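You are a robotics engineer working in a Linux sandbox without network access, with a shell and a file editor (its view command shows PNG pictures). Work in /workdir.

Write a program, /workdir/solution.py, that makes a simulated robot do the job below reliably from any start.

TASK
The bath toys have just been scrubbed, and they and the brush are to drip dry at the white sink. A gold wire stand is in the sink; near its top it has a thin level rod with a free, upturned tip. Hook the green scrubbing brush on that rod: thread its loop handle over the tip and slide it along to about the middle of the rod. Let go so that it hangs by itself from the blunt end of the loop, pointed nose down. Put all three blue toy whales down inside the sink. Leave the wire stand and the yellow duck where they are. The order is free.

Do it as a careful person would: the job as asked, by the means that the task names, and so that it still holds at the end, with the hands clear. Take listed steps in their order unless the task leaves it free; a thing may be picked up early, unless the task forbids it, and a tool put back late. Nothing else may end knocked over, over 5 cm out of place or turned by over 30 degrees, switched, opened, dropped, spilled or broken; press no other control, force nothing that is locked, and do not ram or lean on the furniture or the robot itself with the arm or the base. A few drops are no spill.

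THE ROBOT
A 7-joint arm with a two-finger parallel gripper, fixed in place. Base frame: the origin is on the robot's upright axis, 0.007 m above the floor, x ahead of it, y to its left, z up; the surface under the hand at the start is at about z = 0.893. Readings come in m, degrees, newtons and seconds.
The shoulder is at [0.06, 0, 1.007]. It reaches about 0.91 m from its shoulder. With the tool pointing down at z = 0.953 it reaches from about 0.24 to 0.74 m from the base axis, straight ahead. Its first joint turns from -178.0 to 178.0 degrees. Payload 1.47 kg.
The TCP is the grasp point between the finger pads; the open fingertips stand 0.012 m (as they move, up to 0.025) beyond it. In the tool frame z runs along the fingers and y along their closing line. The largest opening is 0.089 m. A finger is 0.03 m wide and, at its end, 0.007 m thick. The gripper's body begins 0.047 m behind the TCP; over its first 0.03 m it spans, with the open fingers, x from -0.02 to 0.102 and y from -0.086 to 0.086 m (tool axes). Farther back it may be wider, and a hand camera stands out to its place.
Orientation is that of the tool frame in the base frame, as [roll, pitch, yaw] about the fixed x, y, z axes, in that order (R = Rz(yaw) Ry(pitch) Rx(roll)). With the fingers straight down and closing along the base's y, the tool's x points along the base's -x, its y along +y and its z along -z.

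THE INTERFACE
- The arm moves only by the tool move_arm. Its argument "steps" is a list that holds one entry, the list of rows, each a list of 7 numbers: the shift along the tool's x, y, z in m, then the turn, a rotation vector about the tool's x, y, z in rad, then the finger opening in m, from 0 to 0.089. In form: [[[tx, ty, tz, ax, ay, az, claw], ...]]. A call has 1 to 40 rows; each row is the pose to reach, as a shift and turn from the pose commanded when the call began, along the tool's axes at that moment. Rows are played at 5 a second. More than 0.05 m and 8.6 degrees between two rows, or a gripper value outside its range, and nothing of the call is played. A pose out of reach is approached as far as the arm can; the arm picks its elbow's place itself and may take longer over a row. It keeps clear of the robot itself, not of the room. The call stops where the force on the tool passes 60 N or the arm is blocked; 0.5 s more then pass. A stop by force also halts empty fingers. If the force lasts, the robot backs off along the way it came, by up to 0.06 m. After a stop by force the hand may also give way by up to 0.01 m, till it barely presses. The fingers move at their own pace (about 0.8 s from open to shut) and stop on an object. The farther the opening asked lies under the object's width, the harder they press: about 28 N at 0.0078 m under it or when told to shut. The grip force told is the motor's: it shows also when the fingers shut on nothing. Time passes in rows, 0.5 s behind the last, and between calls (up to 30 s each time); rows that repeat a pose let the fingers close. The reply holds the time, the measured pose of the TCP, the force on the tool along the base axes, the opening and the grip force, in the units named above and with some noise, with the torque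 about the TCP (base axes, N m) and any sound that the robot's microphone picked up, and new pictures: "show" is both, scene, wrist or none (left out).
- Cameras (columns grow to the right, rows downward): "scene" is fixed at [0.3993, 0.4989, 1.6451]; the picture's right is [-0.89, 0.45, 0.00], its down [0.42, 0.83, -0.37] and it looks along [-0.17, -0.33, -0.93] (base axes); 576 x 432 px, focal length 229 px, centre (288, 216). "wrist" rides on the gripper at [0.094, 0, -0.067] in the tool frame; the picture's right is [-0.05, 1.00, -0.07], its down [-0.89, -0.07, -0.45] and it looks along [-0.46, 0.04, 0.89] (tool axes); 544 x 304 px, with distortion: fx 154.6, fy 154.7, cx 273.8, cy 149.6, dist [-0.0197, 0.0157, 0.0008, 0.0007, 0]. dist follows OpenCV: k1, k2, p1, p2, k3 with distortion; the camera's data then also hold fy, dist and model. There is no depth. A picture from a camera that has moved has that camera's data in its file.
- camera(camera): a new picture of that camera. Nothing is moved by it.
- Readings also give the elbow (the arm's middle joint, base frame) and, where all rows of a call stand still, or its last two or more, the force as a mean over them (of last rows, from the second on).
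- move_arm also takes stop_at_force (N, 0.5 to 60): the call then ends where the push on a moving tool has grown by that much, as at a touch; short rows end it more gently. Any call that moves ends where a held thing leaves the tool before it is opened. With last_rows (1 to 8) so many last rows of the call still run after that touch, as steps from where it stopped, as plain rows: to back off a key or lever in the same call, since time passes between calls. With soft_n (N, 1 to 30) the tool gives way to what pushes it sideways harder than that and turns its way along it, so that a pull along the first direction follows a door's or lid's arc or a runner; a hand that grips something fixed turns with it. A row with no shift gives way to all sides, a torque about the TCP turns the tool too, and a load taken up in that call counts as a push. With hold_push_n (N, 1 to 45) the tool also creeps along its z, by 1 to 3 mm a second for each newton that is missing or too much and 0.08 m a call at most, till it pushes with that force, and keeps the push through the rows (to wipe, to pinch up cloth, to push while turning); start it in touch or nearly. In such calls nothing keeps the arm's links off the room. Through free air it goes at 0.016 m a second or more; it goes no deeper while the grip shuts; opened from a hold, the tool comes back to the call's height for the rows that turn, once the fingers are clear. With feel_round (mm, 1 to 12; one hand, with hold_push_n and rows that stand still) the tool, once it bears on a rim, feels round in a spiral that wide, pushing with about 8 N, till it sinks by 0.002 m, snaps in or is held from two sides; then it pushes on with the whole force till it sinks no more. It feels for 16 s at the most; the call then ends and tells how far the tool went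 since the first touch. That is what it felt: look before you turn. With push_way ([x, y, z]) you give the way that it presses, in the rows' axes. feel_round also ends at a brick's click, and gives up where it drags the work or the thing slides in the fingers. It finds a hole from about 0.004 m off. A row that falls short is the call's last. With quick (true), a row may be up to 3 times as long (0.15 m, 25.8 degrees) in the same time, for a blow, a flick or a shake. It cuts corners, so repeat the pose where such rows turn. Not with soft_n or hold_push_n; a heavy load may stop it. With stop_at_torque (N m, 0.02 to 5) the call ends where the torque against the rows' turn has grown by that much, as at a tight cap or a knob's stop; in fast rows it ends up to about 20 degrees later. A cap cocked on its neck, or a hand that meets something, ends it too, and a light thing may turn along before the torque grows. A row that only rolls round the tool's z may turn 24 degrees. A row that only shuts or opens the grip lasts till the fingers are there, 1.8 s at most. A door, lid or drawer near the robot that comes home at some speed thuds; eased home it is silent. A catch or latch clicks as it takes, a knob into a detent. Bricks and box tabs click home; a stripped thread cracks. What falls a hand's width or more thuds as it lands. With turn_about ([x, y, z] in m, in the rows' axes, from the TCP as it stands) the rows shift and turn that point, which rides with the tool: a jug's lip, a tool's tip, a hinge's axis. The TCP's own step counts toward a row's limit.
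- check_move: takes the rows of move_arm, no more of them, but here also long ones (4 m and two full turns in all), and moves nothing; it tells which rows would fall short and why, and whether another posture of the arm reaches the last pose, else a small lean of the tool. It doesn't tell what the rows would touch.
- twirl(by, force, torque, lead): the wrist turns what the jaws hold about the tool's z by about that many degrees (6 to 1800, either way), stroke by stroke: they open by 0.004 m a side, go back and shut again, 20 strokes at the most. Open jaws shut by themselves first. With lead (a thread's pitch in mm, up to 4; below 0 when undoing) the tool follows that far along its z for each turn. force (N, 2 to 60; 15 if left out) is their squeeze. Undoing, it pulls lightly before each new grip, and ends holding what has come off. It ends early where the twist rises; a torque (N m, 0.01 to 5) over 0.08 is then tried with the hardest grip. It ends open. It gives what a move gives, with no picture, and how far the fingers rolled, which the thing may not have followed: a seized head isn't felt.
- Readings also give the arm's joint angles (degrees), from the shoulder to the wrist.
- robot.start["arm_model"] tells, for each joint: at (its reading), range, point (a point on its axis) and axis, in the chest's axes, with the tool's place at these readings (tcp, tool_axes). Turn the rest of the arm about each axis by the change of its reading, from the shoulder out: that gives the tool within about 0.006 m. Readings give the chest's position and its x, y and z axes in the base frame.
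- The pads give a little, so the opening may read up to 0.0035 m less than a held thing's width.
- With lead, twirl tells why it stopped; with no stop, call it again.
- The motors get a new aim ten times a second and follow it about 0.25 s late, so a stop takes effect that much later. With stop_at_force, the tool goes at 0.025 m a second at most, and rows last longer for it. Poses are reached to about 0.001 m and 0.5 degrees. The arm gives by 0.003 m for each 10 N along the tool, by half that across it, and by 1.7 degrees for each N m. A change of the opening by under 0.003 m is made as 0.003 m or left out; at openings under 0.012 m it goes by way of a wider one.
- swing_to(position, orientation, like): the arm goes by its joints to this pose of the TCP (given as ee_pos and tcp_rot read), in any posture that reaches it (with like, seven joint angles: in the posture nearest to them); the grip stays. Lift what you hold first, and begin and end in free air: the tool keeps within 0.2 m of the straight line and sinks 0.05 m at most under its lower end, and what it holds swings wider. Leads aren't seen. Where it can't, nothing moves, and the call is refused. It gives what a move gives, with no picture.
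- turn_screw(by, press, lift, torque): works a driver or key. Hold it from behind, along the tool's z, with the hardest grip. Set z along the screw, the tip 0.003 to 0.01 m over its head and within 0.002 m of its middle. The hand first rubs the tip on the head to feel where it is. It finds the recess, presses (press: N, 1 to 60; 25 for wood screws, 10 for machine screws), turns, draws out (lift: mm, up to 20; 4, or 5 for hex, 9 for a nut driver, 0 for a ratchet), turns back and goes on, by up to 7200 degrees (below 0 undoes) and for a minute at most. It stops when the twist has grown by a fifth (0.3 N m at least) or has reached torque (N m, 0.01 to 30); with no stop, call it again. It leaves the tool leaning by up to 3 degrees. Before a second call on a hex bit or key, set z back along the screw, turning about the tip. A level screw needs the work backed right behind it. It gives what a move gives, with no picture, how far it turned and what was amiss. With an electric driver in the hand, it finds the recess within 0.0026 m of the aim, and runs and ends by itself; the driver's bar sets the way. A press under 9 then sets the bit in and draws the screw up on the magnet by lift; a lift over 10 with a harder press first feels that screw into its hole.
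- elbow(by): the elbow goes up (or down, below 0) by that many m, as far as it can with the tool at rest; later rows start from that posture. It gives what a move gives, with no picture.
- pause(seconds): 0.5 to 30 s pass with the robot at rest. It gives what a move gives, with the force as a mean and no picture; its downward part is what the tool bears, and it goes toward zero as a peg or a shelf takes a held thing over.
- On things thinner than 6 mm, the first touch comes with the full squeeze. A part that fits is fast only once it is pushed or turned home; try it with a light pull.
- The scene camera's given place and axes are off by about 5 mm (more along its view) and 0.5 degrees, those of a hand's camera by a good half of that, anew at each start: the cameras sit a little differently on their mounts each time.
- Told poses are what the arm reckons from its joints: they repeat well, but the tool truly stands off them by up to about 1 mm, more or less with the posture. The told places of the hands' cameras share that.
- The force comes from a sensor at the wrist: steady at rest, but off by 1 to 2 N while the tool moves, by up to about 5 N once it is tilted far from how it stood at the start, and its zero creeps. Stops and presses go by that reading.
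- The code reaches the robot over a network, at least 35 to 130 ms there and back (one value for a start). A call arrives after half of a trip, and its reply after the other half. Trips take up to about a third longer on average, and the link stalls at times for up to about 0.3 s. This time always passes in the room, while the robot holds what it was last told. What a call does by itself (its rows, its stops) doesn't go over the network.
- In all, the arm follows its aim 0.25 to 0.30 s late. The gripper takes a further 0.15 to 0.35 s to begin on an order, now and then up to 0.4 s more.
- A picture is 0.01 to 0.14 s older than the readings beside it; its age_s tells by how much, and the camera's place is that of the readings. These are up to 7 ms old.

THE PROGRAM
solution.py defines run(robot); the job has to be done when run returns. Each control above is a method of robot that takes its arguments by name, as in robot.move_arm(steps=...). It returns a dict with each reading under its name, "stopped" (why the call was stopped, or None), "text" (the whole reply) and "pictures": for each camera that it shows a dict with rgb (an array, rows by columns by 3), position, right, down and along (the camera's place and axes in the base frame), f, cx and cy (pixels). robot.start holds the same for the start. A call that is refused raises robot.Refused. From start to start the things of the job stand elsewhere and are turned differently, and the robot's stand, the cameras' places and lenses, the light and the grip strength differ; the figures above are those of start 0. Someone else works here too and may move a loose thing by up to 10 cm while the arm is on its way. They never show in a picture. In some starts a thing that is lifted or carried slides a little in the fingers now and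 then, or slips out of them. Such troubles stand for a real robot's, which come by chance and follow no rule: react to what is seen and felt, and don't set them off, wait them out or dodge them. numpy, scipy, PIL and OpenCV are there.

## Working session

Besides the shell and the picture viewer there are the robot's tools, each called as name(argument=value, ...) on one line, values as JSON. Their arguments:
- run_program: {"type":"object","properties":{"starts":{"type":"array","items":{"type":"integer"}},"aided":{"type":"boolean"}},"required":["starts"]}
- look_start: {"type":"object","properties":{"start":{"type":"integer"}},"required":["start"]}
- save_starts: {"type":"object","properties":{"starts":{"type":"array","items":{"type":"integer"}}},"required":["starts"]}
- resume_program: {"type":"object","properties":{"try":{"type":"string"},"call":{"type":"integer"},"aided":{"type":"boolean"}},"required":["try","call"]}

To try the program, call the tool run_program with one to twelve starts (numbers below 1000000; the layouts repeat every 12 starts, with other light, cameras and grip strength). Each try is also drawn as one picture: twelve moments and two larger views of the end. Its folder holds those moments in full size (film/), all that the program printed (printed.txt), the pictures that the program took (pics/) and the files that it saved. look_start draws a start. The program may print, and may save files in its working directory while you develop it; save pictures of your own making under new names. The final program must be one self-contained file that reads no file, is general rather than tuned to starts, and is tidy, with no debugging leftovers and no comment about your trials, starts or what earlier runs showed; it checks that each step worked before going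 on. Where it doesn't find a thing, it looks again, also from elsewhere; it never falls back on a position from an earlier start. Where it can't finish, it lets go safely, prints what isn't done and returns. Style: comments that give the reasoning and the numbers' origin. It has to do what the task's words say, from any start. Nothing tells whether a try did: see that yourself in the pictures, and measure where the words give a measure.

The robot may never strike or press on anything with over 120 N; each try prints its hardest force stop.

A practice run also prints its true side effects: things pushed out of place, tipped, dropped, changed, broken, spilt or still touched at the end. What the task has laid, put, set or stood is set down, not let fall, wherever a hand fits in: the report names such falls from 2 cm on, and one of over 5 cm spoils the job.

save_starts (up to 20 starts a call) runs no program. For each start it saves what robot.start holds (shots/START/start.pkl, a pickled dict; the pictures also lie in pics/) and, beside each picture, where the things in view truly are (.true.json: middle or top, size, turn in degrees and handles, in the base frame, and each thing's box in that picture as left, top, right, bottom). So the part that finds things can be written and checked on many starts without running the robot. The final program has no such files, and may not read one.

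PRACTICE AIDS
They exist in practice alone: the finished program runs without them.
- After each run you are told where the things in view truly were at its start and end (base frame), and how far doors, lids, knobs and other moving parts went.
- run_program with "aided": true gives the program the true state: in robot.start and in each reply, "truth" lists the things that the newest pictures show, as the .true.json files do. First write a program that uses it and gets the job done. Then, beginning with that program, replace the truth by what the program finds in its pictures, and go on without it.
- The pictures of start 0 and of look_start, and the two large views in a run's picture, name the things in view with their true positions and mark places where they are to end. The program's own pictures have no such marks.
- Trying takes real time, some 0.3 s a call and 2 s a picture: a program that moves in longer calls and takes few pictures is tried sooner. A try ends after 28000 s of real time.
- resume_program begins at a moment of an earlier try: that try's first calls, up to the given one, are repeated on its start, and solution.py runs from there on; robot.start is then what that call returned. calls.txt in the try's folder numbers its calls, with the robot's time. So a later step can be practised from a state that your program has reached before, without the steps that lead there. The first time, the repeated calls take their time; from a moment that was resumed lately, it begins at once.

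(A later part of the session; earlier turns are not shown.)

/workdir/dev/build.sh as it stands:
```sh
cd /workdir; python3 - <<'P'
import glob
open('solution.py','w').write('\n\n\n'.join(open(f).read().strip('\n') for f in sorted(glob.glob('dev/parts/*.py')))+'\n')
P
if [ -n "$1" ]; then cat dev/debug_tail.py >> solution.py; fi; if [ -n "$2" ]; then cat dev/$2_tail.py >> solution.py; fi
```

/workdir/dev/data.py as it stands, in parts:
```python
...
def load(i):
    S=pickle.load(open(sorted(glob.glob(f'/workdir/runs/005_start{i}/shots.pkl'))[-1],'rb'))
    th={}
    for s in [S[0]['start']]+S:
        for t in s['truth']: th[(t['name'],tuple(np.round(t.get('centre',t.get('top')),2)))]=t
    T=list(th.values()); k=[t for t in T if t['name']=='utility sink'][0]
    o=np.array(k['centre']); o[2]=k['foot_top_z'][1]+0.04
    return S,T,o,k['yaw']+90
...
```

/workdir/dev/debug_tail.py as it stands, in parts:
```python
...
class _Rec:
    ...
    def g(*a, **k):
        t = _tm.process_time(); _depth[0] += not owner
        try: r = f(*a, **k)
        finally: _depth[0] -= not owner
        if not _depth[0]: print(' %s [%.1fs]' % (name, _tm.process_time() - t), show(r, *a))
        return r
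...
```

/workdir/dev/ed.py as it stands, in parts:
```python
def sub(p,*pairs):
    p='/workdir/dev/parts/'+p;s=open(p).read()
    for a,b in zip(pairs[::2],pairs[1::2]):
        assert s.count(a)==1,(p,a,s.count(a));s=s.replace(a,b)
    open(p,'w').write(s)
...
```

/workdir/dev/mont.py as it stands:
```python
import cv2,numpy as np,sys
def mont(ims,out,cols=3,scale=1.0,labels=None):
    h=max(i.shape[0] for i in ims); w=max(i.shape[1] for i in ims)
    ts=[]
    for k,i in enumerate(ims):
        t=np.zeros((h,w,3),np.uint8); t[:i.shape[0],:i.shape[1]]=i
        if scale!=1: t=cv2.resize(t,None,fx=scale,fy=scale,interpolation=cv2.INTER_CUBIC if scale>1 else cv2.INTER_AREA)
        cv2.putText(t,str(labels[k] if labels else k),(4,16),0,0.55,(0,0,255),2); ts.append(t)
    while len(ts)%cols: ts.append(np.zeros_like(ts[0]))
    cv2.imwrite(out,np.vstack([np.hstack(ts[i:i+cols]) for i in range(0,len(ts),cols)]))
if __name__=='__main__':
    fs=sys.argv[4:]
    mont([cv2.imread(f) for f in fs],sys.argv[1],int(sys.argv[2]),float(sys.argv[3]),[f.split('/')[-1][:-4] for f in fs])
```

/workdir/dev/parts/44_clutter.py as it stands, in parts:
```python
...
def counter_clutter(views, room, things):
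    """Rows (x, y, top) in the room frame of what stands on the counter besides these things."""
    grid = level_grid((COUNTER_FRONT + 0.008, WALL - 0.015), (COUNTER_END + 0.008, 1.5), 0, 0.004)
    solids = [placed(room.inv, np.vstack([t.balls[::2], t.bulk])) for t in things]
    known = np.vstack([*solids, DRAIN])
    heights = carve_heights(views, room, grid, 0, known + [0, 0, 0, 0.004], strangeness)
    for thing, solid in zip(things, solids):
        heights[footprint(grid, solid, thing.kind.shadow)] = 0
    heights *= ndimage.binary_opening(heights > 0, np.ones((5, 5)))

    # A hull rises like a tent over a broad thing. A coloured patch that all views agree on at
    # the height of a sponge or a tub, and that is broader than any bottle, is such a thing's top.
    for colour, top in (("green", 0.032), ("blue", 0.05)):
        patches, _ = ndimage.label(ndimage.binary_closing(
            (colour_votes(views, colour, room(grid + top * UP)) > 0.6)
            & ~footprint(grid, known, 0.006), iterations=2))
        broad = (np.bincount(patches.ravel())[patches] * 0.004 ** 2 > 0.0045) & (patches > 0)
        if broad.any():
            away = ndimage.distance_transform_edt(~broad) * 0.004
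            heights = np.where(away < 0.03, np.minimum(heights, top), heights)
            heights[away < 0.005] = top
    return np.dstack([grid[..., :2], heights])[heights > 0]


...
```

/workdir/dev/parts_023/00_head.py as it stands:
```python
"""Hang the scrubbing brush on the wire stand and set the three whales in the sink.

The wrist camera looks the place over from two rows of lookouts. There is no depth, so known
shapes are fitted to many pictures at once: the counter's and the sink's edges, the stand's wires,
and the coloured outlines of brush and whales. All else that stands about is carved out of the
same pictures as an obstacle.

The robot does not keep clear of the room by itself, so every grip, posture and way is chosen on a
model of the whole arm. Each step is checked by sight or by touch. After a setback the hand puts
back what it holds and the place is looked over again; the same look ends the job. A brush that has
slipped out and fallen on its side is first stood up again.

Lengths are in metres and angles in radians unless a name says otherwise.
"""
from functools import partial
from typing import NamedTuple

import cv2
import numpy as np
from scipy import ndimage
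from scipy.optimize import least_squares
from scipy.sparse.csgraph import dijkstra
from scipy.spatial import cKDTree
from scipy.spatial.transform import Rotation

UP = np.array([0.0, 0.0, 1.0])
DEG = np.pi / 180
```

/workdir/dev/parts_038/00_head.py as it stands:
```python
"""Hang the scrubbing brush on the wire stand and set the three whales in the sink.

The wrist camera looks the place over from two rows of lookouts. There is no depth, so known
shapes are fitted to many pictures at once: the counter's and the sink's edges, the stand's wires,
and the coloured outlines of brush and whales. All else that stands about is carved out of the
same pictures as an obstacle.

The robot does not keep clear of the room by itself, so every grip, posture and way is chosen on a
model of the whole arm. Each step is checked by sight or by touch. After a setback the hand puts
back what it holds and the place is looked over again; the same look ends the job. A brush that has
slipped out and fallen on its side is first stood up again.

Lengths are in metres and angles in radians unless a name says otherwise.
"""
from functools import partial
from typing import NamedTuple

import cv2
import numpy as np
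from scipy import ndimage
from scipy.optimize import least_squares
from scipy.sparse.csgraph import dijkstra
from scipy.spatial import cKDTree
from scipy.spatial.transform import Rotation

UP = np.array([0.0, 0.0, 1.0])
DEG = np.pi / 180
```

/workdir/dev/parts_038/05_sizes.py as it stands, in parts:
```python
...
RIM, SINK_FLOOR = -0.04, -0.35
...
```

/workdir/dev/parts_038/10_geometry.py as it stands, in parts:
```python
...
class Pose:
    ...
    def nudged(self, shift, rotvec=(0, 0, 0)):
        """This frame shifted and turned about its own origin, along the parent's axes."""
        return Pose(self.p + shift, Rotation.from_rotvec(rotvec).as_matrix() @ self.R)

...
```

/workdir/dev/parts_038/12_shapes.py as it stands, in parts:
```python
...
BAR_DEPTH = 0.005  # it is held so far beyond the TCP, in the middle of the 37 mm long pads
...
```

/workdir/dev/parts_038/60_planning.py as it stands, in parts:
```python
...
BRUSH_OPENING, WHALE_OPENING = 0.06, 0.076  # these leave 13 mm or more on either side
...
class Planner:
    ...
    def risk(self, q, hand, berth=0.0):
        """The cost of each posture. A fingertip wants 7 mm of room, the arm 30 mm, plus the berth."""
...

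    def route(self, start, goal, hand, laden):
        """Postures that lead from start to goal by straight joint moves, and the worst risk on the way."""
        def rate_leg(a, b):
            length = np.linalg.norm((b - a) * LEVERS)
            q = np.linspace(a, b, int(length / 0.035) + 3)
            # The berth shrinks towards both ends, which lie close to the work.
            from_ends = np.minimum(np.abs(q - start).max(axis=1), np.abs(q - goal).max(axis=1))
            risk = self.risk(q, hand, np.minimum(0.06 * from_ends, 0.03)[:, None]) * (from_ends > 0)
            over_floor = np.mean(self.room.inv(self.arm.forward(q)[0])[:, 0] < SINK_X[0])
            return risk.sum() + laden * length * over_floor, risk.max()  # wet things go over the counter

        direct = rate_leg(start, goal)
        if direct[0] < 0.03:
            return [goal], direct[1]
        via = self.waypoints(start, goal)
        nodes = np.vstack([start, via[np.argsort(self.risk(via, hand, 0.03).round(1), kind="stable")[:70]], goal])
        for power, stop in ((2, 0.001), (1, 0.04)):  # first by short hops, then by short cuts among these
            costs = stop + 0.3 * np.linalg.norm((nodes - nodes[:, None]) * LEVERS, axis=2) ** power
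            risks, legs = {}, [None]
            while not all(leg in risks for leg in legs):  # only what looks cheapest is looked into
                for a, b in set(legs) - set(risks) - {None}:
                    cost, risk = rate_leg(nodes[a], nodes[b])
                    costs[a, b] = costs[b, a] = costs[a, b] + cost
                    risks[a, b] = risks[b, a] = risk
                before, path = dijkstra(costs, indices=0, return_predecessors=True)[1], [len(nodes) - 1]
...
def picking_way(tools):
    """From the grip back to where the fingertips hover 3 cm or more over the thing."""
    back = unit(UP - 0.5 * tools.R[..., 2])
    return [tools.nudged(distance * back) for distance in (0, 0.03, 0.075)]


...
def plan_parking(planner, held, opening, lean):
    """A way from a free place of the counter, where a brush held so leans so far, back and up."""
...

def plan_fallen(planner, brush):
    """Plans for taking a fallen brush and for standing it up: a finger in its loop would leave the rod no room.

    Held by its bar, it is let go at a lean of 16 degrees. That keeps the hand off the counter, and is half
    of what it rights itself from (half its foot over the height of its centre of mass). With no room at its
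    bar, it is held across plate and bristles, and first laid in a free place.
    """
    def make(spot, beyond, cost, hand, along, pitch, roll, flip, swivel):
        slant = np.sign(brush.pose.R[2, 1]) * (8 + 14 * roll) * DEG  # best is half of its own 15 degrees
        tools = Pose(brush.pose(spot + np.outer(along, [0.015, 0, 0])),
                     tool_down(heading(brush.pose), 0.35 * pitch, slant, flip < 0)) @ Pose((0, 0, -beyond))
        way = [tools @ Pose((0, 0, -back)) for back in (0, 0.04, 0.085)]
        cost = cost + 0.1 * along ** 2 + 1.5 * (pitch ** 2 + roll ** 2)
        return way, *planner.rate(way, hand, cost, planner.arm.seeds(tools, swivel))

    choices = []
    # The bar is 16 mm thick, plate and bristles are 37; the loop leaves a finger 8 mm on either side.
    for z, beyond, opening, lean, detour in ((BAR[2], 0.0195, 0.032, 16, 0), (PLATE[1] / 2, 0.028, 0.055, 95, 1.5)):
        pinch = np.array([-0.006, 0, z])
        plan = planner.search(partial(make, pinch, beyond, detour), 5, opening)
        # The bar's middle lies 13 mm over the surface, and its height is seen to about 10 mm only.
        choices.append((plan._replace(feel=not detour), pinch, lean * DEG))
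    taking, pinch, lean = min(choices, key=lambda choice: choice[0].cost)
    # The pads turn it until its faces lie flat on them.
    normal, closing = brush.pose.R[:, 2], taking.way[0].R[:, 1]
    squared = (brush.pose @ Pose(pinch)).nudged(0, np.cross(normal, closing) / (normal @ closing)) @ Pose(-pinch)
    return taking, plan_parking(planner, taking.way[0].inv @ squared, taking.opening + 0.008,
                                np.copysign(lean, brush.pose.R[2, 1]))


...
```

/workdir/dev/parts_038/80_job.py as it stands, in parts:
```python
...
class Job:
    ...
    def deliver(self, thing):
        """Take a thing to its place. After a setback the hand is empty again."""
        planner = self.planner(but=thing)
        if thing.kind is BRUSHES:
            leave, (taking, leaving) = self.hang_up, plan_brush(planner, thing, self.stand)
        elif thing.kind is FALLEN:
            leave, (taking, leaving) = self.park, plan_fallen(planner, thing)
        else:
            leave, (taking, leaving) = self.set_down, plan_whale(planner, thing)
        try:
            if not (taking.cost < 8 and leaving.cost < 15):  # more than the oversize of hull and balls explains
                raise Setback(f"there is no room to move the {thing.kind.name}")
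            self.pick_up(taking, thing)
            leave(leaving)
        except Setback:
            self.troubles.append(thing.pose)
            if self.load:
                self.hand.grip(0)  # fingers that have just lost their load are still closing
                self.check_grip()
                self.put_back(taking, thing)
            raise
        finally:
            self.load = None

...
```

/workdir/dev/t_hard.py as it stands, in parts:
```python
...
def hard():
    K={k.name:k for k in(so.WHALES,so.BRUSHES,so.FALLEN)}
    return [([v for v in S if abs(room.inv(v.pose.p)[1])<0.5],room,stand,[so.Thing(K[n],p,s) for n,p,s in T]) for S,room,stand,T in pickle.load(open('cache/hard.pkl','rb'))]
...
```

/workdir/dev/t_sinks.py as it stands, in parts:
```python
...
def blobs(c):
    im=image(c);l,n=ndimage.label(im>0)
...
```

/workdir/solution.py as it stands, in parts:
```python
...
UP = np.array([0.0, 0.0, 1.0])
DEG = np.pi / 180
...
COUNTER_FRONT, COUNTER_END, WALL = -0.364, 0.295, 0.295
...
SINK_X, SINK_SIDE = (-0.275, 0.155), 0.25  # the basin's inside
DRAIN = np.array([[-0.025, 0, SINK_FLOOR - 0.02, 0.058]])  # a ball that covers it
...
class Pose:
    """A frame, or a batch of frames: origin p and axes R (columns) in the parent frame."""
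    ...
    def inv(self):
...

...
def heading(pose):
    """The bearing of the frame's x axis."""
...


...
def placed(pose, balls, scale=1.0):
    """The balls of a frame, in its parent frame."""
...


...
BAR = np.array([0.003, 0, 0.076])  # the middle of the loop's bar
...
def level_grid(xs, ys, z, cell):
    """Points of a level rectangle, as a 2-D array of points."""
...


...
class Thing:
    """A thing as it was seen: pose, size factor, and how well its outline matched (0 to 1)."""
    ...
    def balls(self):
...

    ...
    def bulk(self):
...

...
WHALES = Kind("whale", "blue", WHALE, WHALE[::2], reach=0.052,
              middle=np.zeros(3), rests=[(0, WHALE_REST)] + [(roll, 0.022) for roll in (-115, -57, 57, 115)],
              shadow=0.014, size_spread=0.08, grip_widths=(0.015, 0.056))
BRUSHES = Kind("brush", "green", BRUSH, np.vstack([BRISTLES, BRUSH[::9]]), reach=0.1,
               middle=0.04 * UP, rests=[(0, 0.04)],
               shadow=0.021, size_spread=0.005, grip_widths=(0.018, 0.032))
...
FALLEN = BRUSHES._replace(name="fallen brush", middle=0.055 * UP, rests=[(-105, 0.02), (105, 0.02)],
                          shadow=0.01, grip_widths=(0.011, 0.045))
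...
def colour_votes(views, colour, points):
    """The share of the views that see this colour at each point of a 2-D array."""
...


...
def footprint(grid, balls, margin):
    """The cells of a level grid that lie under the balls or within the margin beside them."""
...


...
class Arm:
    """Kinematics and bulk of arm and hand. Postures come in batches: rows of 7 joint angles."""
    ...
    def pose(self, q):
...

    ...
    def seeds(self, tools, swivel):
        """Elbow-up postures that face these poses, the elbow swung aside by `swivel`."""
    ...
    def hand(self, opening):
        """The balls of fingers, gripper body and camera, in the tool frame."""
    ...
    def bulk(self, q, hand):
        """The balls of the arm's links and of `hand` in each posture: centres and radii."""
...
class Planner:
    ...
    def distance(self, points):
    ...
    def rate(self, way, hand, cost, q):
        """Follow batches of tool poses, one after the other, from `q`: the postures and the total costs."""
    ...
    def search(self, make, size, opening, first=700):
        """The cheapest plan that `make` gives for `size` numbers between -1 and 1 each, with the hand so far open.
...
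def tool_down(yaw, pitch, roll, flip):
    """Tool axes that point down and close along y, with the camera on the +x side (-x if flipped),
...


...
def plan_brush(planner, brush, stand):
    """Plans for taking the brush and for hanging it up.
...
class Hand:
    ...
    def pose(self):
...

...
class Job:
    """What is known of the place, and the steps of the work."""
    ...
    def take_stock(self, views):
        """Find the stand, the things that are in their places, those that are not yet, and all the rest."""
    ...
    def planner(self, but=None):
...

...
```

View /workdir/v/m.png

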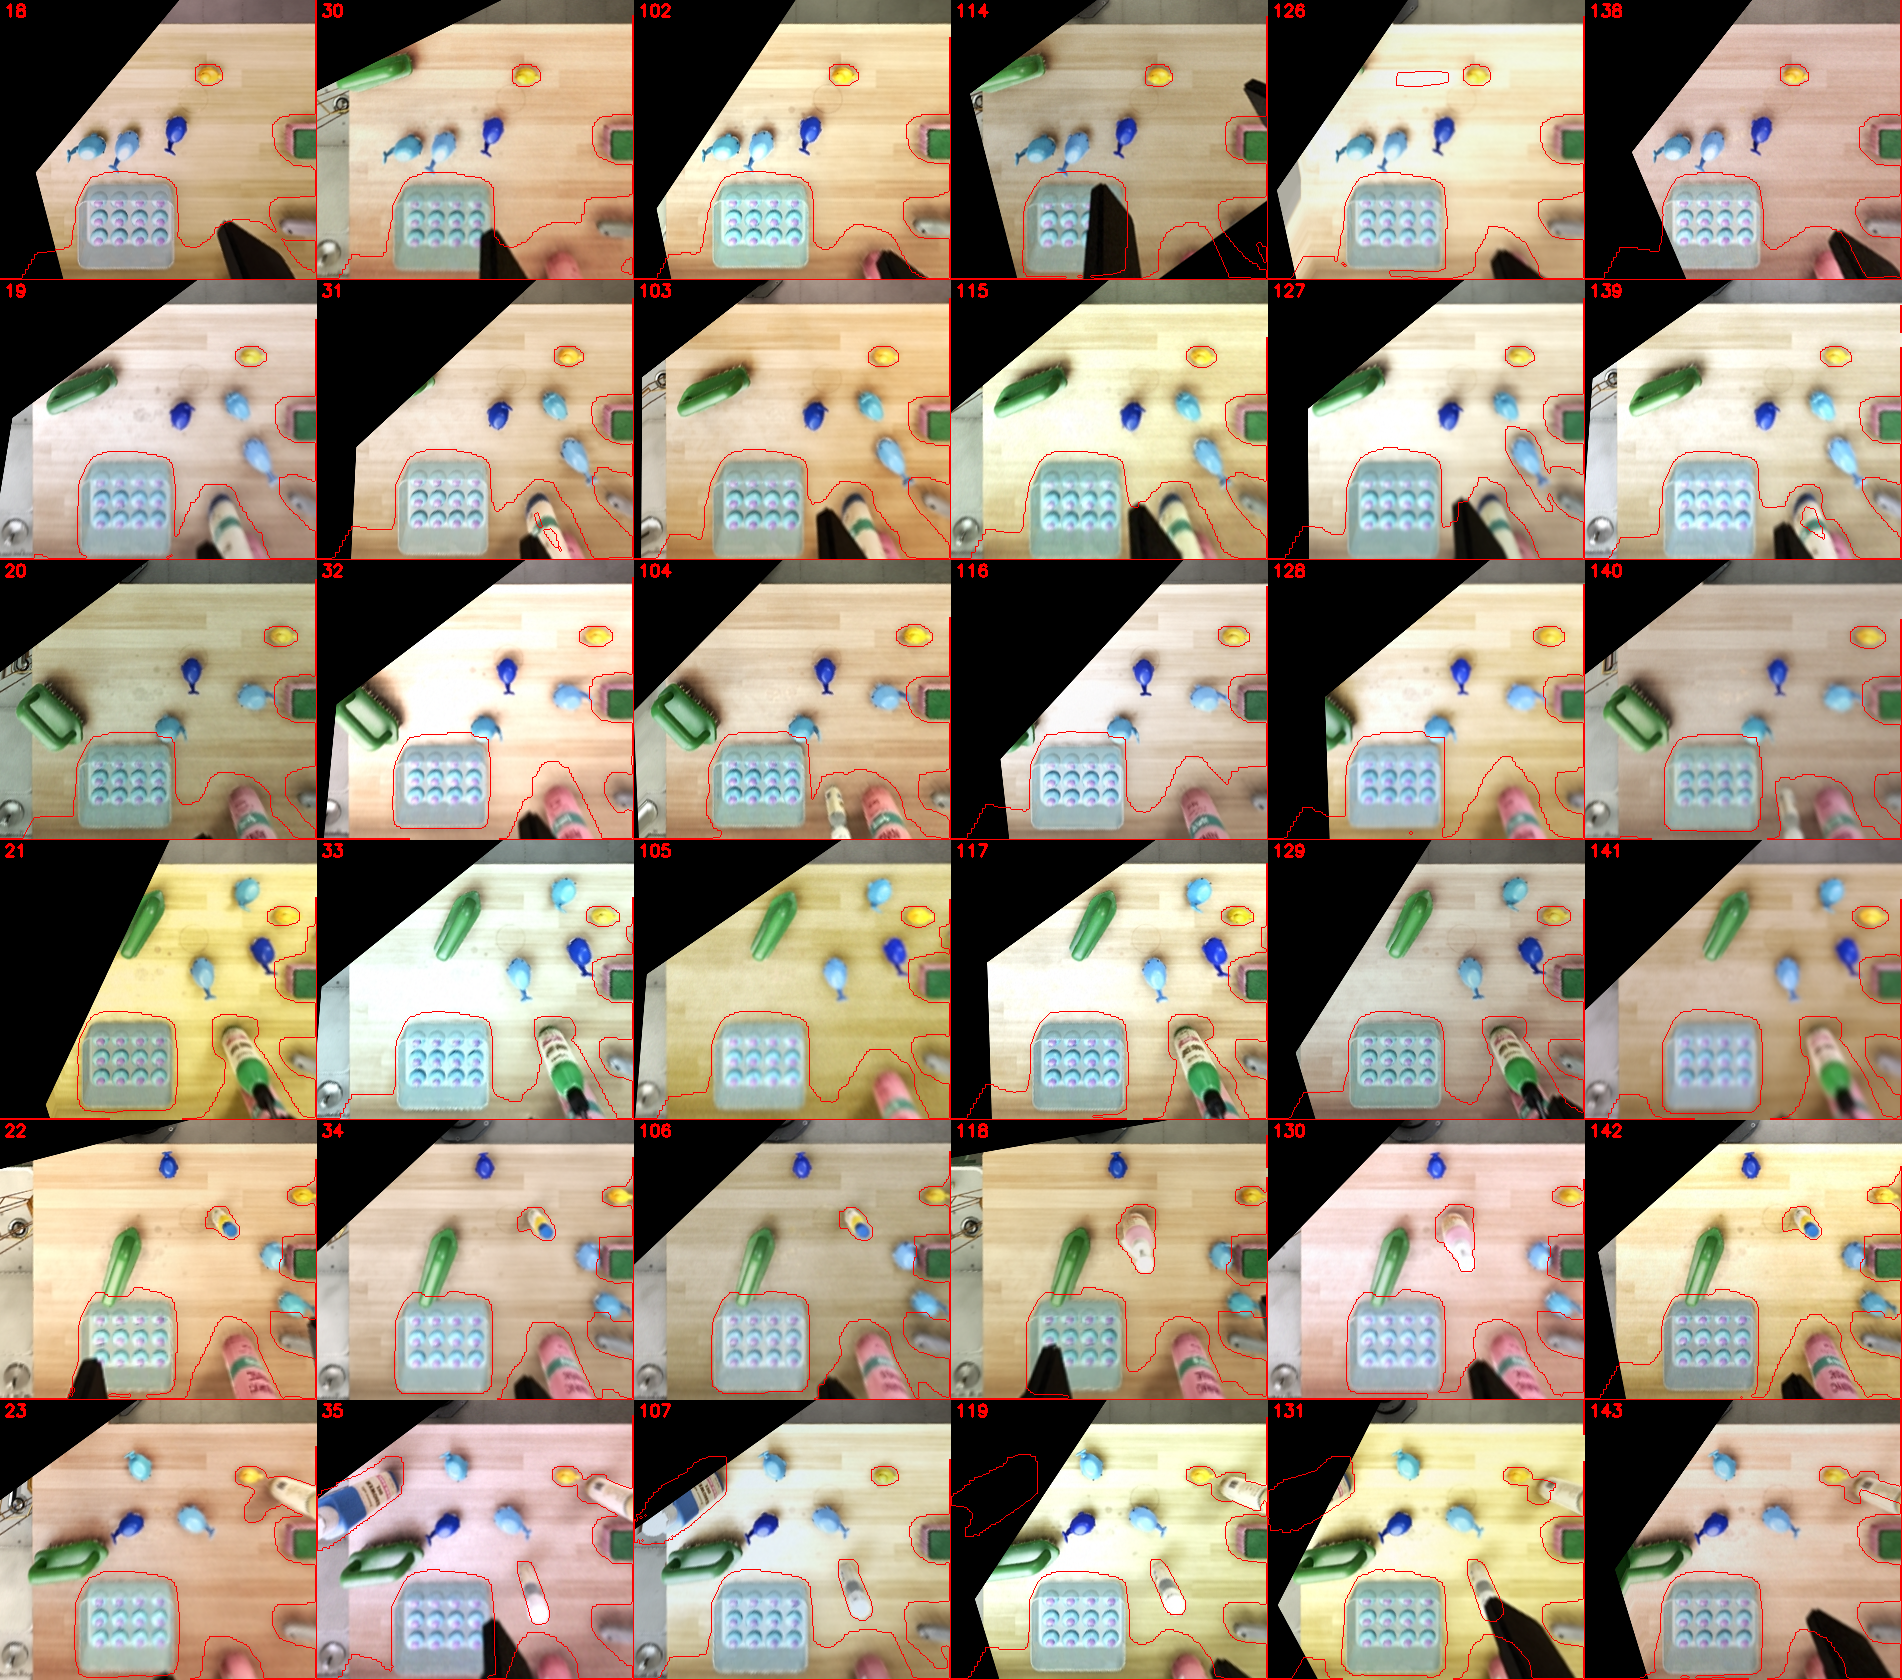

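```bash
cd /workdir && cat > dev/t_broad.py <<'E'
import sys;sys.path[:0]=['.','dev']
import glob,pickle,collections
from solution import *
K={k.name:k for k in(WHALES,BRUSHES,FALLEN)};rows=collections.defaultdict(list)
for f in sorted(glob.glob('cache/full/0*.pkl')):
    views,room,stand,T,c=pickle.load(open(f,'rb'));things=[Thing(K[n],p,s) for n,p,s in T];n=f.split('start')[1][:-4]
    if len(T)!=4:print(n,'found only',[t[0] for t in T])
    grid=level_grid((COUNTER_FRONT+0.008,WALL-0.015),(COUNTER_END+0.008,1.5),0,0.004)
    known=np.vstack([*[placed(room.inv,np.vstack([t.balls[::2],t.bulk])) for t in things],DRAIN]);fp=footprint(grid,known,0.006)
    for colour,top in(("green",0.032),("blue",0.05)):
        P,k=ndimage.label(ndimage.binary_closing((colour_votes(views,colour,room(grid+top*UP))>0.6)&~fp,iterations=2))
        hi=colour_votes(views,colour,room(grid+(top+0.06)*UP))>0.6
        for i in range(1,k+1):
            m=P==i;a=m.sum()*16e-6
            if a>0.003:
                x,y,_=grid[m].mean(0);name='sponge' if np.hypot(x+.09,y-.97)<.05 else 'tub' if np.hypot(x-.09,y-.53)<.06 else 'iron' if y>1.25 else 'other'
                rows[name,colour].append((n,a*1e4,(hi&m).sum()/m.sum(),x,y))
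for k,r in rows.items():
    a=np.array([x[1:] for x in r])
    print(k,len(r),'area',np.percentile(a[:,0],[0,5,50,100]).round(),'share 6cm higher',np.percentile(a[:,1],[0,50,95,100]).round(2))
    if k[0]=='other':print([(x[0],*np.round(x[1:],2).tolist()) for x in r])
E
python3 dev/t_broad.py
```

```text
29 found only ['brush', 'whale', 'whale']
127 found only ['brush', 'whale', 'whale']
('sponge', 'green') 72 area [44. 47. 53. 58.] share 6cm higher [0.   0.03 0.12 0.2 ]
('iron', 'blue') 63 area [ 32. 118. 213. 403.] share 6cm higher [0.   0.18 0.25 0.4 ]
('tub', 'blue') 72 area [148. 160. 212. 285.] share 6cm higher [0.12 0.25 0.36 0.41]
('other', 'blue') 15 area [ 32.  41. 127. 274.] share 6cm higher [0.08 0.2  0.91 0.91]
[('21', 130.72, 0.2, -0.01, 1.24), ('29', 47.2, 0.91, -0.24, 0.87), ('31', 230.4, 0.18, 0.01, 1.25), ('33', 126.88, 0.18, -0.02, 1.23), ('101', 44.64, 0.84, -0.24, 0.87), ('103', 164.64, 0.13, 0.01, 1.24), ('105', 137.12, 0.13, -0.02, 1.22), ('113', 52.48, 0.8, -0.23, 0.88), ('115', 229.6, 0.15, 0.01, 1.25), ('117', 127.52, 0.22, -0.02, 1.23), ('125', 112.32, 0.08, 0.03, 1.25), ('127', 273.76, 0.23, 0.0, 1.24), ('137', 47.04, 0.91, 0.04, 0.8), ('141', 125.92, 0.09, -0.02, 1.23), ('145', 32.48, 0.44, 0.06, 0.74)]
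```

```bash
cd /workdir && python3 - <<'E'
import sys;sys.path[:0]=['dev']
from ed import sub
sub('44_clutter.py','''    # A hull rises like a tent over a broad thing. A coloured patch that all views agree on at
    # the height of a sponge or a tub, and that is broader than any bottle, is such a thing's top.
    for colour, top in (("green", 0.032), ("blue", 0.05)):
        patches, _ = ndimage.label(ndimage.binary_closing(
            (colour_votes(views, colour, room(grid + top * UP)) > 0.6)
            & ~footprint(grid, known, 0.006), iterations=2))
        broad = (np.bincount(patches.ravel())[patches] * 0.004 ** 2 > 0.0045) & (patches > 0)
''','''    # A hull rises like a tent over a broad thing. A coloured patch of a sponge's size or more, that the views
    # agree on at the height of a sponge or a tub, is such a thing's top; a bottle's goes on 6 cm higher.
    for colour, top in (("green", 0.032), ("blue", 0.05)):
        here, higher = (colour_votes(views, colour, room(grid + z * UP)) > 0.6 for z in (top, top + 0.06))
        patches, _ = ndimage.label(ndimage.binary_closing(here & ~footprint(grid, known, 0.006), iterations=2))
        cells, tall = np.bincount(patches.ravel()), np.bincount(patches.ravel(), higher.ravel())
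        broad = ((cells * 0.004 ** 2 > 0.0042) & (tall < cells / 2))[patches] & (patches > 0)
''')
E
sh dev/build.sh
cat > dev/t_reach143.py <<'E'
import sys;sys.path[:0]=['.','dev']
import pickle,time,solution as so
from solution import *
s=pickle.load(open('shots/23/start.pkl','rb'))
camR=np.array([[-0.05,1,-0.07],[-0.89,-0.07,-0.45],[-0.46,0.04,0.89]]).T;cam=Pose((0.094,0,-0.067),Rotation.from_matrix(camR).as_matrix())
arm=Arm(s,cam)
def job143(k=2):
    S,room,stand,T=pickle.load(open('cache/hard.pkl','rb'))[k]
    j=Job.__new__(Job);j.room=room;j.done=[];j.bathed=0;j.take_stock(S);j.random=np.random.default_rng(0)
    j.hand=type('H',(),{'arm':arm});return j
if __name__=='__main__':
    j=job143();b=j.waiting[0];room=j.room;P=j.planner(but=b)
    print(b.kind.name,room.inv(b.pose.p),heading(room.inv@b.pose)/DEG,'basket',room.inv(j.stand((0,-.02,-.2))),'shoulder',room.inv(arm.shoulder))
    from t_sinks import blobs;print(blobs(j.clutter[j.clutter[:,1]<SINK_SIDE]))
    print([p.cost for p in plan_brush(P,b,j.stand)])
    for name,C in(('clutter',j.clutter),('none',j.clutter[(j.clutter[:,1]>SINK_SIDE)|(j.clutter[:,1]<-.1)])):
      j.clutter=C;P=j.planner(but=b)
      for flip in(0,1):
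        def make(hand,along,pitch,roll,yaw,swivel):
            grips=Pose(BAR+np.outer(along,[0.05,0,0]),tool_down(0.4*yaw,1.2*pitch,0.5*roll,flip))@Pose((0,0,-0.012))
            tools=b.pose@grips;make.x=np.r_[along,pitch*1.2/DEG,roll*.5/DEG,yaw*.4/DEG].round(1)
            way=[tools@Pose((0,0,-d)) for d in(0,.03,.075)]
            return way,*P.rate(way,hand,0*along,arm.seeds(tools,swivel))
        p=P.search(make,5,0.045,3000);c,r=arm.bulk(p.postures,arm.hand(0.045));g=P.distance(c)-r
        print(name,flip,p.cost,make.x,(g.min(1)*1000).round(),g.argmin(1),r[g.argmin(1)])
E
python3 dev/t_reach143.py
```

```text
brush [-0.2362738   0.0864558  -0.35019142] -78.17406213270519 basket [-0.11548523  0.11041758 -0.01587331] shoulder [-0.62406493  0.29995135  0.09854271]
[(-0.07, -0.19, 218, 140), (0.1, -0.19, 1312, 240), (0.14, 0.17, 481, 70)]
[np.float64(180.76350874032062), np.float64(0.06014628889927399)]
clutter 0 0.019063322210704378 [  1.  -34.5 -25.9 -17.9] [13. 24. 40.] [35 42 42] [0.02  0.005 0.005]
clutter 1 0.2673909245384434 [  1.  -40.9 -11.1   7.3] [11. 10. 21.] [35 63 63] [0.02  0.023 0.023]
none 0 0.034408759320544845 [  1.  -32.  -28.6 -22.9] [13. 25. 42.] [35 35 42] [0.02  0.02  0.005]
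none 1 0.2685241364879545 [  1.  -40.9 -10.9   7.5] [11. 10. 21.] [35 63 63] [0.02  0.023 0.023]
```

```bash
cd /workdir && python3 - <<'E'
import sys;sys.path[:0]=['dev']
from ed import sub
sub('60_planning.py','''def plan_fallen(planner, brush):
''','''def plan_hemmed_in(planner, brush):
    """Plans for taking a brush by whatever part of its loop can be got at, and for standing it in a free place."""
    def make(hand, along, pitch, roll, flip, swivel):
        # The fingertips go 1 cm past the loop, which bends down at both ends.
        spots = BAR + np.column_stack([np.interp(along, (-1, 1), (-0.058, 0.042)), 0 * along, -0.008 * along ** 8])
        grips = Pose(spots, tool_down(0, 55 * DEG * pitch, 15 * DEG * roll, flip < 0)) @ Pose((0, 0, -BAR_DEPTH))
        way = picking_way(brush.pose @ grips)
        cost = 0.5 * (along ** 2 + pitch ** 2) + roll ** 2
        return way, *planner.rate(way, hand, cost, planner.arm.seeds(way[0], swivel))

    taking = planner.search(make, 5, 0.043, 3000)  # 9 mm on either side of the loop
    return taking, plan_parking(planner, taking.way[0].inv @ brush.pose, BRUSH_OPENING, 0)


def plan_fallen(planner, brush):
''')
sub('80_job.py','''plan_brush(planner, thing, self.stand)
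''','''plan_brush(planner, thing, self.stand)
            if taking.cost > leaving.cost + 5:  # the grip that it is hung up by would mean several touches
                detour = plan_hemmed_in(planner, thing)
                if detour[0].cost < taking.cost / 2:
                    leave, (taking, leaving) = self.park, detour
''')
sub('00_head.py','''A brush that has
slipped out and fallen on its side is first stood up again.''','''A brush that has
fallen on its side, or is hemmed in, is first stood in a free place.''')
E
sh dev/build.sh
cat > dev/t_hem.py <<'E'
from t_reach143 import *
for k in(2,3):
    j=job143(k);b=j.waiting[0];P=j.planner(but=b)
    for _ in range(3):
        t=time.time();a,l=plan_hemmed_in(P,b);g=b.pose.inv@a.way[0]
        c,r=arm.bulk(a.postures,arm.hand(a.opening));gap=P.distance(c)-r
        balls=np.vstack([arm.hand(0.024),Thing(BRUSHES,g.inv).bulk]);route,risk=P.route(a.postures[-1],l.postures[-1],balls,True)
        print(round(a.cost,2),round(l.cost,2),g.p.round(3),g.R[:,2].round(2),g.R[:,0].round(2),(gap.min(1)*1000).round(),len(route),round(risk,2),P.risk(np.array([a.postures[-1],l.postures[-1]]),balls).round(2),round(time.time()-t,1))
E
python3 dev/t_hem.py
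cat > solution.py <<'E'
def run(robot):
    print(robot.start["text"][:900])
    print(robot.start["stopped"])
E
```

```text
1.79 0.01 [0.048 0.001 0.071] [-0.68 -0.21 -0.7 ] [ 0.71 -0.   -0.7 ] [ 7. 11. 17.] 4 4.27 [0.01 0.  ] 5.3
1.79 0.01 [0.048 0.001 0.071] [-0.69 -0.21 -0.7 ] [ 0.71 -0.   -0.7 ] [ 8. 11. 17.] 5 1.16 [0.01 0.  ] 6.7
1.79 0.01 [0.048 0.001 0.072] [-0.68 -0.21 -0.7 ] [ 0.72 -0.   -0.69] [ 7. 11. 16.] 4 6.63 [0.01 0.  ] 6.0
1.97 0.02 [0.049 0.001 0.071] [-0.7  -0.22 -0.68] [ 0.7  -0.   -0.72] [ 6. 10. 16.] 4 1.12 [0.04 0.  ] 6.1
1.97 0.03 [0.049 0.001 0.071] [-0.71 -0.23 -0.67] [ 0.68 -0.   -0.73] [ 7. 11. 17.] 4 1.97 [0.03 0.  ] 7.4
1.97 0.03 [0.049 0.001 0.071] [-0.71 -0.23 -0.66] [ 0.68 -0.   -0.73] [ 7. 11. 17.] 3 8.85 [0.03 0.  ] 4.9
```

resume_program(try="038_start143", call=211, aided=true)

```text
start 143: the program ran to its end; ended at 333 s after 0 calls; force stops 0; side effects: shower gel1 tipped; shower gel1 was pushed out of place; toy whale1 is still touched; picture: runs/039_start143/film.png
truly, at the start (base frame, m): scrubbing brush middle [0.616, 0.127, 0.948], turned 100.0 degrees; roll stand arm top [0.568, -0.148, 1.09], turned -81.0 degrees; toy whale middle [0.547, 0.25, 0.931], turned -155.0 degrees; utility sink middle [0.697, -0.275, 0.436], turned -88.0 degrees; toy whale middle [0.529, 0.4, 0.931], turned -21.0 degrees; toy whale middle [0.406, 0.267, 0.931], turned 123.0 degrees; shower gel bottle flip lid middle [0.457, 0.125, 1.093], turned to -0.0 degrees (shut 0.0, open 150.0); shower gel bottle middle [0.457, 0.125, 0.998], turned -153.0 degrees
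truly, at the end (base frame, m): roll stand arm top [0.647, -0.198, 1.09], turned -95.0 degrees; toy whale middle [0.641, -0.394, 0.581], turned 18.0 degrees; utility sink middle [0.697, -0.275, 0.436], turned -88.0 degrees; toy whale middle [0.599, -0.461, 0.616], turned -171.0 degrees; toy whale middle [0.546, -0.4, 0.581], turned 80.0 degrees; toilet roll stand middle [0.649, -0.218, 0.881], turned -95.0 degrees; second counter drawer middle [0.605, -0.83, 0.508], slid to 0.0 (shut 0.0, open 0.39); top counter drawer top [0.585, -1.076, 0.906], turned -88.0 degrees
truly, parts that move: shower gel bottle flip lid turns from 0 (shut) to 150 (open) degrees: -0 at the start, -0 to -0 on the way, 0 at the end; tap spout turns from 0 (shut) to 60 (open) degrees: 0 at the start, 0 to 0 on the way, 0 at the end; serum bottle flip lid turns from 0 (shut) to 150 (open) degrees: -0 at the start, -0 to -0 on the way, -0 at the end; hand soap pump slides from 0 (shut) to 12 (open) mm: -0 at the start, -0 to -0 on the way, -0 at the end; hot tap turns from 0 (shut) to 85 (open) degrees: 0 at the start, 0 to 0 on the way, 0 at the end; cold tap turns from 0 (shut) to 85 (open) degrees: -0 at the start, -0 to -0 on the way, -0 at the end; self tan bottle flip lid turns from 0 (shut) to 150 (open) degrees: -0 at the start, -0 to -0 on the way, -0 at the end; second counter drawer slides from 0 (shut) to 390 (open) mm: 0 at the start, 0 to 0 on the way, 0 at the end
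t: 333.4
ee_pos: [0.5968, -0.4511, 0.6216]
tcp_rot: [-174.8, 9.0, 98.4]
force: [0.5, 0.1, -0.4]
torque: [0.0, 0.07, -0.01]
gripper_width: 0.0495
finger_force: 26.1
joint angles: [-27.6, 79.7, -20.0, 50.7, 12.6, 49.2, -137.2]
elbow: [0.3148, -0.154, 1.011]
joints allow a turn about the tool's z of: [320.0, -40.0]
chest position: [0.0001, -0.0, 1.0069]
chest axes: [[1.0, 0.0, 0.0], [0.0, 1.0, 0.0], [0.0, 0.0, 1.0]]
None
```

```bash
cd /workdir && sh dev/build.sh && ls runs/039_start143 runs/039_start143/film runs/039_start143/pics | head -40; python3 - <<'E'
import sys,glob;sys.path[:0]=['dev']
import cv2
from mont import mont
F=['runs/038_start143/pics/000_scene.png','runs/038_start143/film/00_0s.png']+sorted(glob.glob('runs/039_start143/film/*'))[:1]+sorted(glob.glob('runs/039_start143/film/*'))[-1:]+sorted(glob.glob('runs/039_start143/pics/*.png'))[-2:]
mont([cv2.imread(f) for f in F],'v/m.png',3,1,[f[5:8]+f.split('/')[-1] for f in F])
E
```

```text
runs/039_start143:
calls.txt
film
film.png
printed.txt
solution.py

runs/039_start143/film:
00_0s.png
01_22s.png
02_58s.png
03_76s.png
04_94s.png
05_120s.png
06_141s.png
07_174s.png
08_212s.png
09_252s.png
10_299s.png
11_333s.pngls: cannot access 'runs/039_start143/pics': No such file or directory
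```

View /workdir/v/m.png

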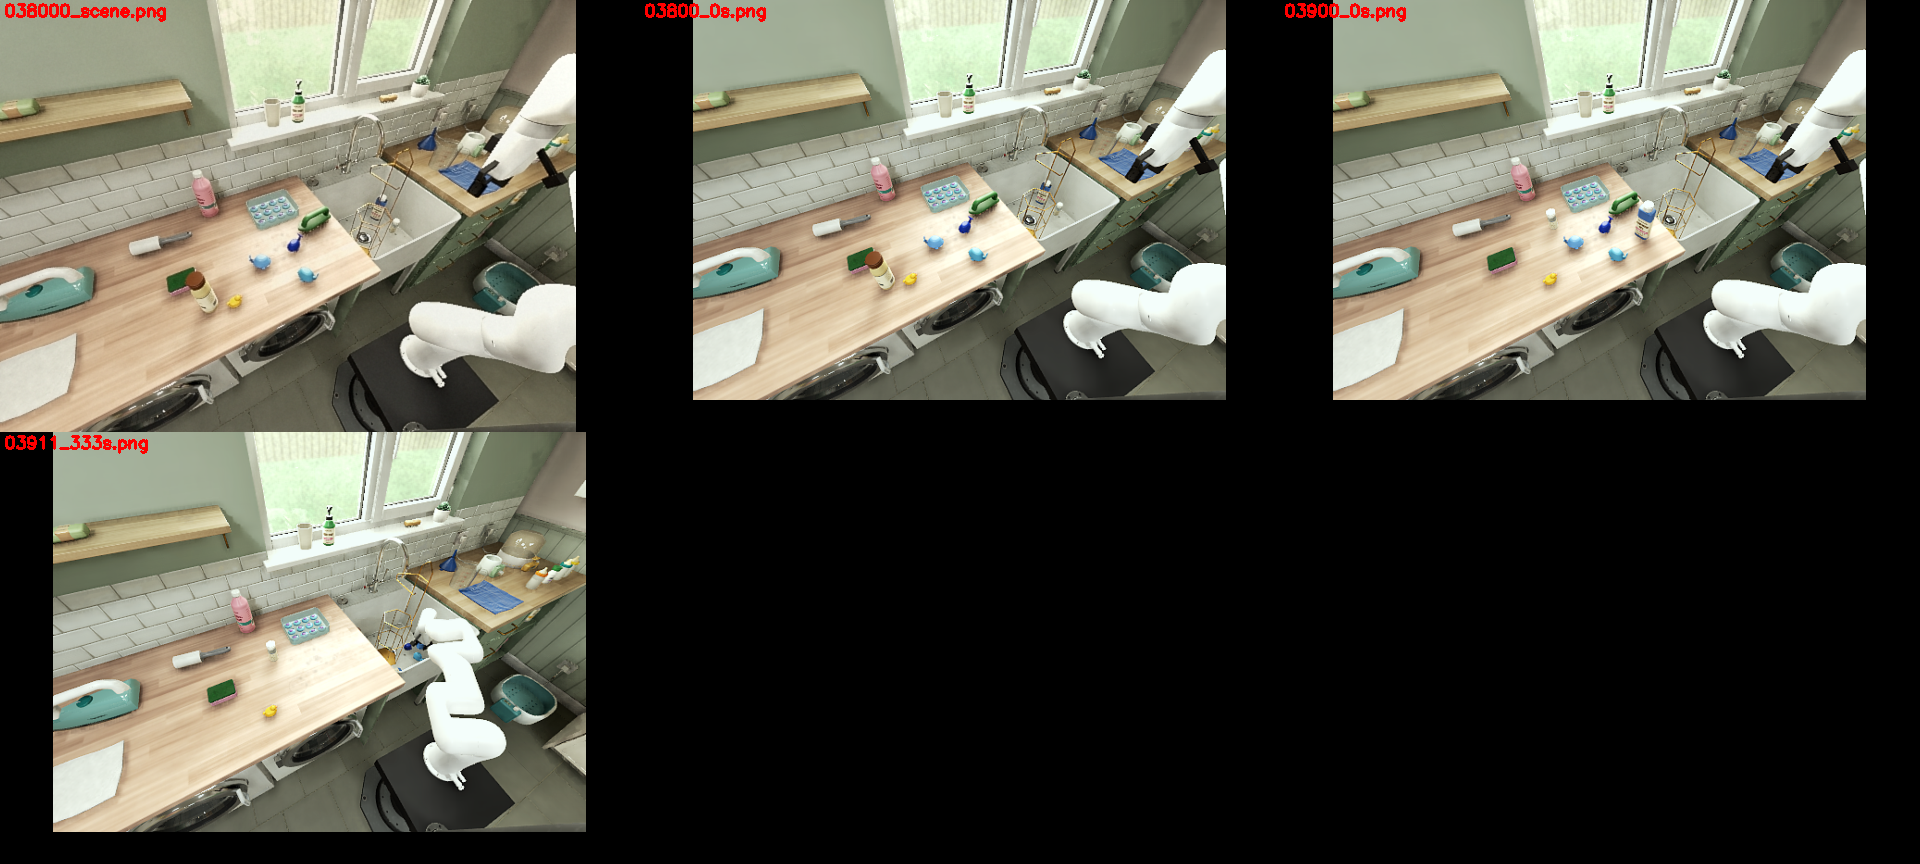

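```bash
cd /workdir; python3 - <<'E'
import re
s=open('dev/t_hem.py').read()
s=s.replace("        print(round(a.cost","        N=np.vstack([a.postures[-1],route]);Q=np.concatenate(np.linspace(N[:-1],N[1:],40));c,r=arm.bulk(Q,balls);print('bare',P.risk(Q,balls).max().round(2),'gap',((P.distance(c)-r).min()*1000).round(),'risk',round(risk,2));continue\n        print(round(a.cost")
open('dev/t_hem.py','w').write(s)
E
python3 dev/t_hem.py
```

```text
bare 5.14 gap -11.0 risk 4.27
bare 0.1 gap 7.0 risk 1.16
bare 10.4 gap -13.0 risk 6.63
bare 0.76 gap -0.0 risk 1.12
bare 2.07 gap -4.0 risk 1.97
bare 13.15 gap -14.0 risk 8.85
```

```bash
cd /workdir && python3 - <<'E'
import sys;sys.path[:0]=['dev']
from ed import sub
sub('60_planning.py','''    def route(self, start, goal, hand, laden):
''','''    def shaft(self, q, hand):
        """From a posture down in the sink, those on the freest straight way to 12 cm over the counter."""
        def make(_, x, y, *turns):
            shift, spin = np.column_stack([0.25 * x, 0.25 * y, np.full_like(x, 0.12 - z)]), 0.6 * np.transpose(turns)
            way = [tool.nudged(share * shift, share * spin) for share in np.linspace(0.1, 1, 10)]
            return way, *self.rate(way, hand, 0 * x, q)

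        tool = self.arm.pose(q)
        z = self.room.inv(tool.p)[2]
        return self.search(make, 5, 0, 300).postures if z < RIM else np.empty((0, 7))

    def route(self, start, goal, hand, laden):
''','''        nodes = np.vstack([start, via[np.argsort(self.risk(via, hand, 0.03).round(1), kind="stable")[:70]], goal])
''','''        via = via[np.argsort(self.risk(via, hand, 0.03).round(1), kind="stable")[:70]]
        nodes = np.vstack([start, via, self.shaft(start, hand), self.shaft(goal, hand), goal])
''')
E
sh dev/build.sh; sed -i "s/'risk',round(risk,2));continue/'risk',round(risk,2),len(route),round(time.time()-t));continue/" dev/t_hem.py; python3 dev/t_hem.py
```

```text
bare 0.01 gap 11.0 risk 0.08 6 11
bare 0.01 gap 11.0 risk 0.05 5 10
bare 0.01 gap 10.0 risk 0.5 6 15
bare 0.04 gap 8.0 risk 0.13 6 13
bare 0.06 gap 7.0 risk 0.48 5 12
bare 0.03 gap 9.0 risk 0.16 6 16
```

```bash
cd /workdir; sh dev/build.sh dbg && timeout 550 python3 dev/smoke.py 026_start32 2>&1 | tail -5; cat dev/debug_tail.py dev/sink_tail.py
```

```text
The brush hangs on the rod and the whales are in the sink.



# ======== DEV ONLY
import pickle as _pk, time as _tm, traceback as _tb
np.set_printoptions(precision=3, suppress=True, linewidth=220)
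def _strip(r): return {**r, 'pictures': {c: {k: v for k, v in p.items() if k != 'rgb'} for c, p in r.get('pictures', {}).items()}}
class _Rec:
    def __init__(s, robot): s.r = robot; s.start = robot.start; s.Refused = robot.Refused; s.log = []
    def __getattr__(s, name):
        def call(**kw):
            try: r = getattr(s.r, name)(**kw)
            except s.Refused as e:
                s.log.append((name, kw, str(e))); print('   REFUSED', name, e); raise
            s.log.append((name, kw, _strip(r)))
            if name != 'camera':
                x = ''
                if name == 'swing_to': x = 'dq %s' % np.round(np.array(r['joint angles']) - kw['like']).astype(int)
                print('   #%d t%.0f %s p%s q%s F%s w%.4f %s %s' % (len(s.log), r['t'], name[:5], np.array(r['ee_pos']), np.round(r['joint angles']).astype(int), r['force'], r['gripper_width'], x, (r['stopped'] or '')[:90]))
            return r
        return call
def _fmt(t, room=None):
    P = t.pose if room is None else room.inv @ t.pose
    return '%s %s rpy%s s%.2f m%.2f' % (t.kind.name, P.p, Rotation.from_matrix(P.R).as_euler('xyz', degrees=True).round().astype(int), t.scale, t.match)
def _wrap(name, show, owner=None):
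    f = getattr(owner, name) if owner else globals()[name]
    def g(*a, **k):
        t = _tm.process_time(); _depth[0] += not owner
        try: r = f(*a, **k)
        finally: _depth[0] -= not owner
        if not _depth[0]: print(' %s [%.1fs]' % (name, _tm.process_time() - t), show(r, *a))
        return r
    setattr(owner, name, g) if owner else globals().__setitem__(name, g)
_depth = [0]
def _gaps(P, q, w):
    c, r = P.arm.bulk(q, P.arm.hand(w)); g = (P.distance(c) - r).min(0) * 1000; n = len(LINKS)
    return 'arm %d(#%d) hand %d fing %d' % (g[:n].min(), g[:n].argmin(), g[n:][r[n:] > .012].min(), g[n:][r[n:] < .012].min())
_wrap('fit_outline', lambda r, v, t, *_: _fmt(r) + ' d%s a%s' % ((t.pose.inv(r.pose.p) * 1000).round(1), Rotation.from_matrix(t.pose.R.T @ r.pose.R).as_rotvec(degrees=True).round(1)))
_wrap('find_at', lambda r, v, k, p: _fmt(r) + ' d%s' % ((r.pose.p - p) * 1000).round())
_wrap('find_things', lambda r, *a: '\n     '.join([''] + [_fmt(t) for t in r]))
_wrap('find_hanging', lambda r, v, st: _fmt(r, st))
for _n in ('refine_room', 'refine_stand'): _wrap(_n, lambda r, *a: '%s yaw %.1f share %.2f' % (r[0].p, heading(r[0]) / DEG, r[1]))
for _n in ('plan_whale', 'plan_brush', 'plan_fallen'):
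    _wrap(_n, lambda rr, P, *a: ' || '.join('cost %.2f room%s z%s %s' % (r.cost, P.room.inv(r.way[0].p), (P.room.R.T @ r.way[0].R[:, 2]).round(2), _gaps(P, r.postures, r.opening) + ' op%.3f' % r.opening) for r in rr))
_wrap('route', lambda r, *a: '%d risk %.2f' % (len(r[0]), r[1]), Planner)
_run = run
def run(robot):
    import contextlib, io
    rec = _Rec(robot); out = io.StringIO()
    try:
        with contextlib.redirect_stdout(out): _run(rec)
    except Exception: print('CRASH', _tb.format_exc()[-400:], file=out)
    finally:
        print('\n'.join(l for l in out.getvalue().split('\n') if not l.startswith(' ')))
        open('log.txt', 'w').write(out.getvalue())
        _pk.dump((_strip(robot.start), rec.log), open('calls.pkl', 'wb'))

# ======== DEV ONLY: the first hang_up drops the brush into the sink instead
_hang = Job.hang_up
def _drop(self, plan):
    Job.hang_up = _hang
    hand, held, P = self.hand, self.load.pose, self.planner()
    def make(h, yaw, sw, x):
        t = Pose(self.room(np.array([-.12, -.1, 0.0]) + np.outer(x, [.04, 0, 0])), turn('z', 4 * yaw)) @ held.inv
        return [t], *P.rate([t], h, 0 * x, P.arm.seeds(t, sw))
    self.travel(P.search(make, 3, .06).postures[0]); up = hand.pose
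    hand.move(up.nudged(-.12 * UP)); hand.grip(.06); hand.move(up); self.load = None
    raise Setback('TEST: dropped in sink')
Job.hang_up = _drop
```

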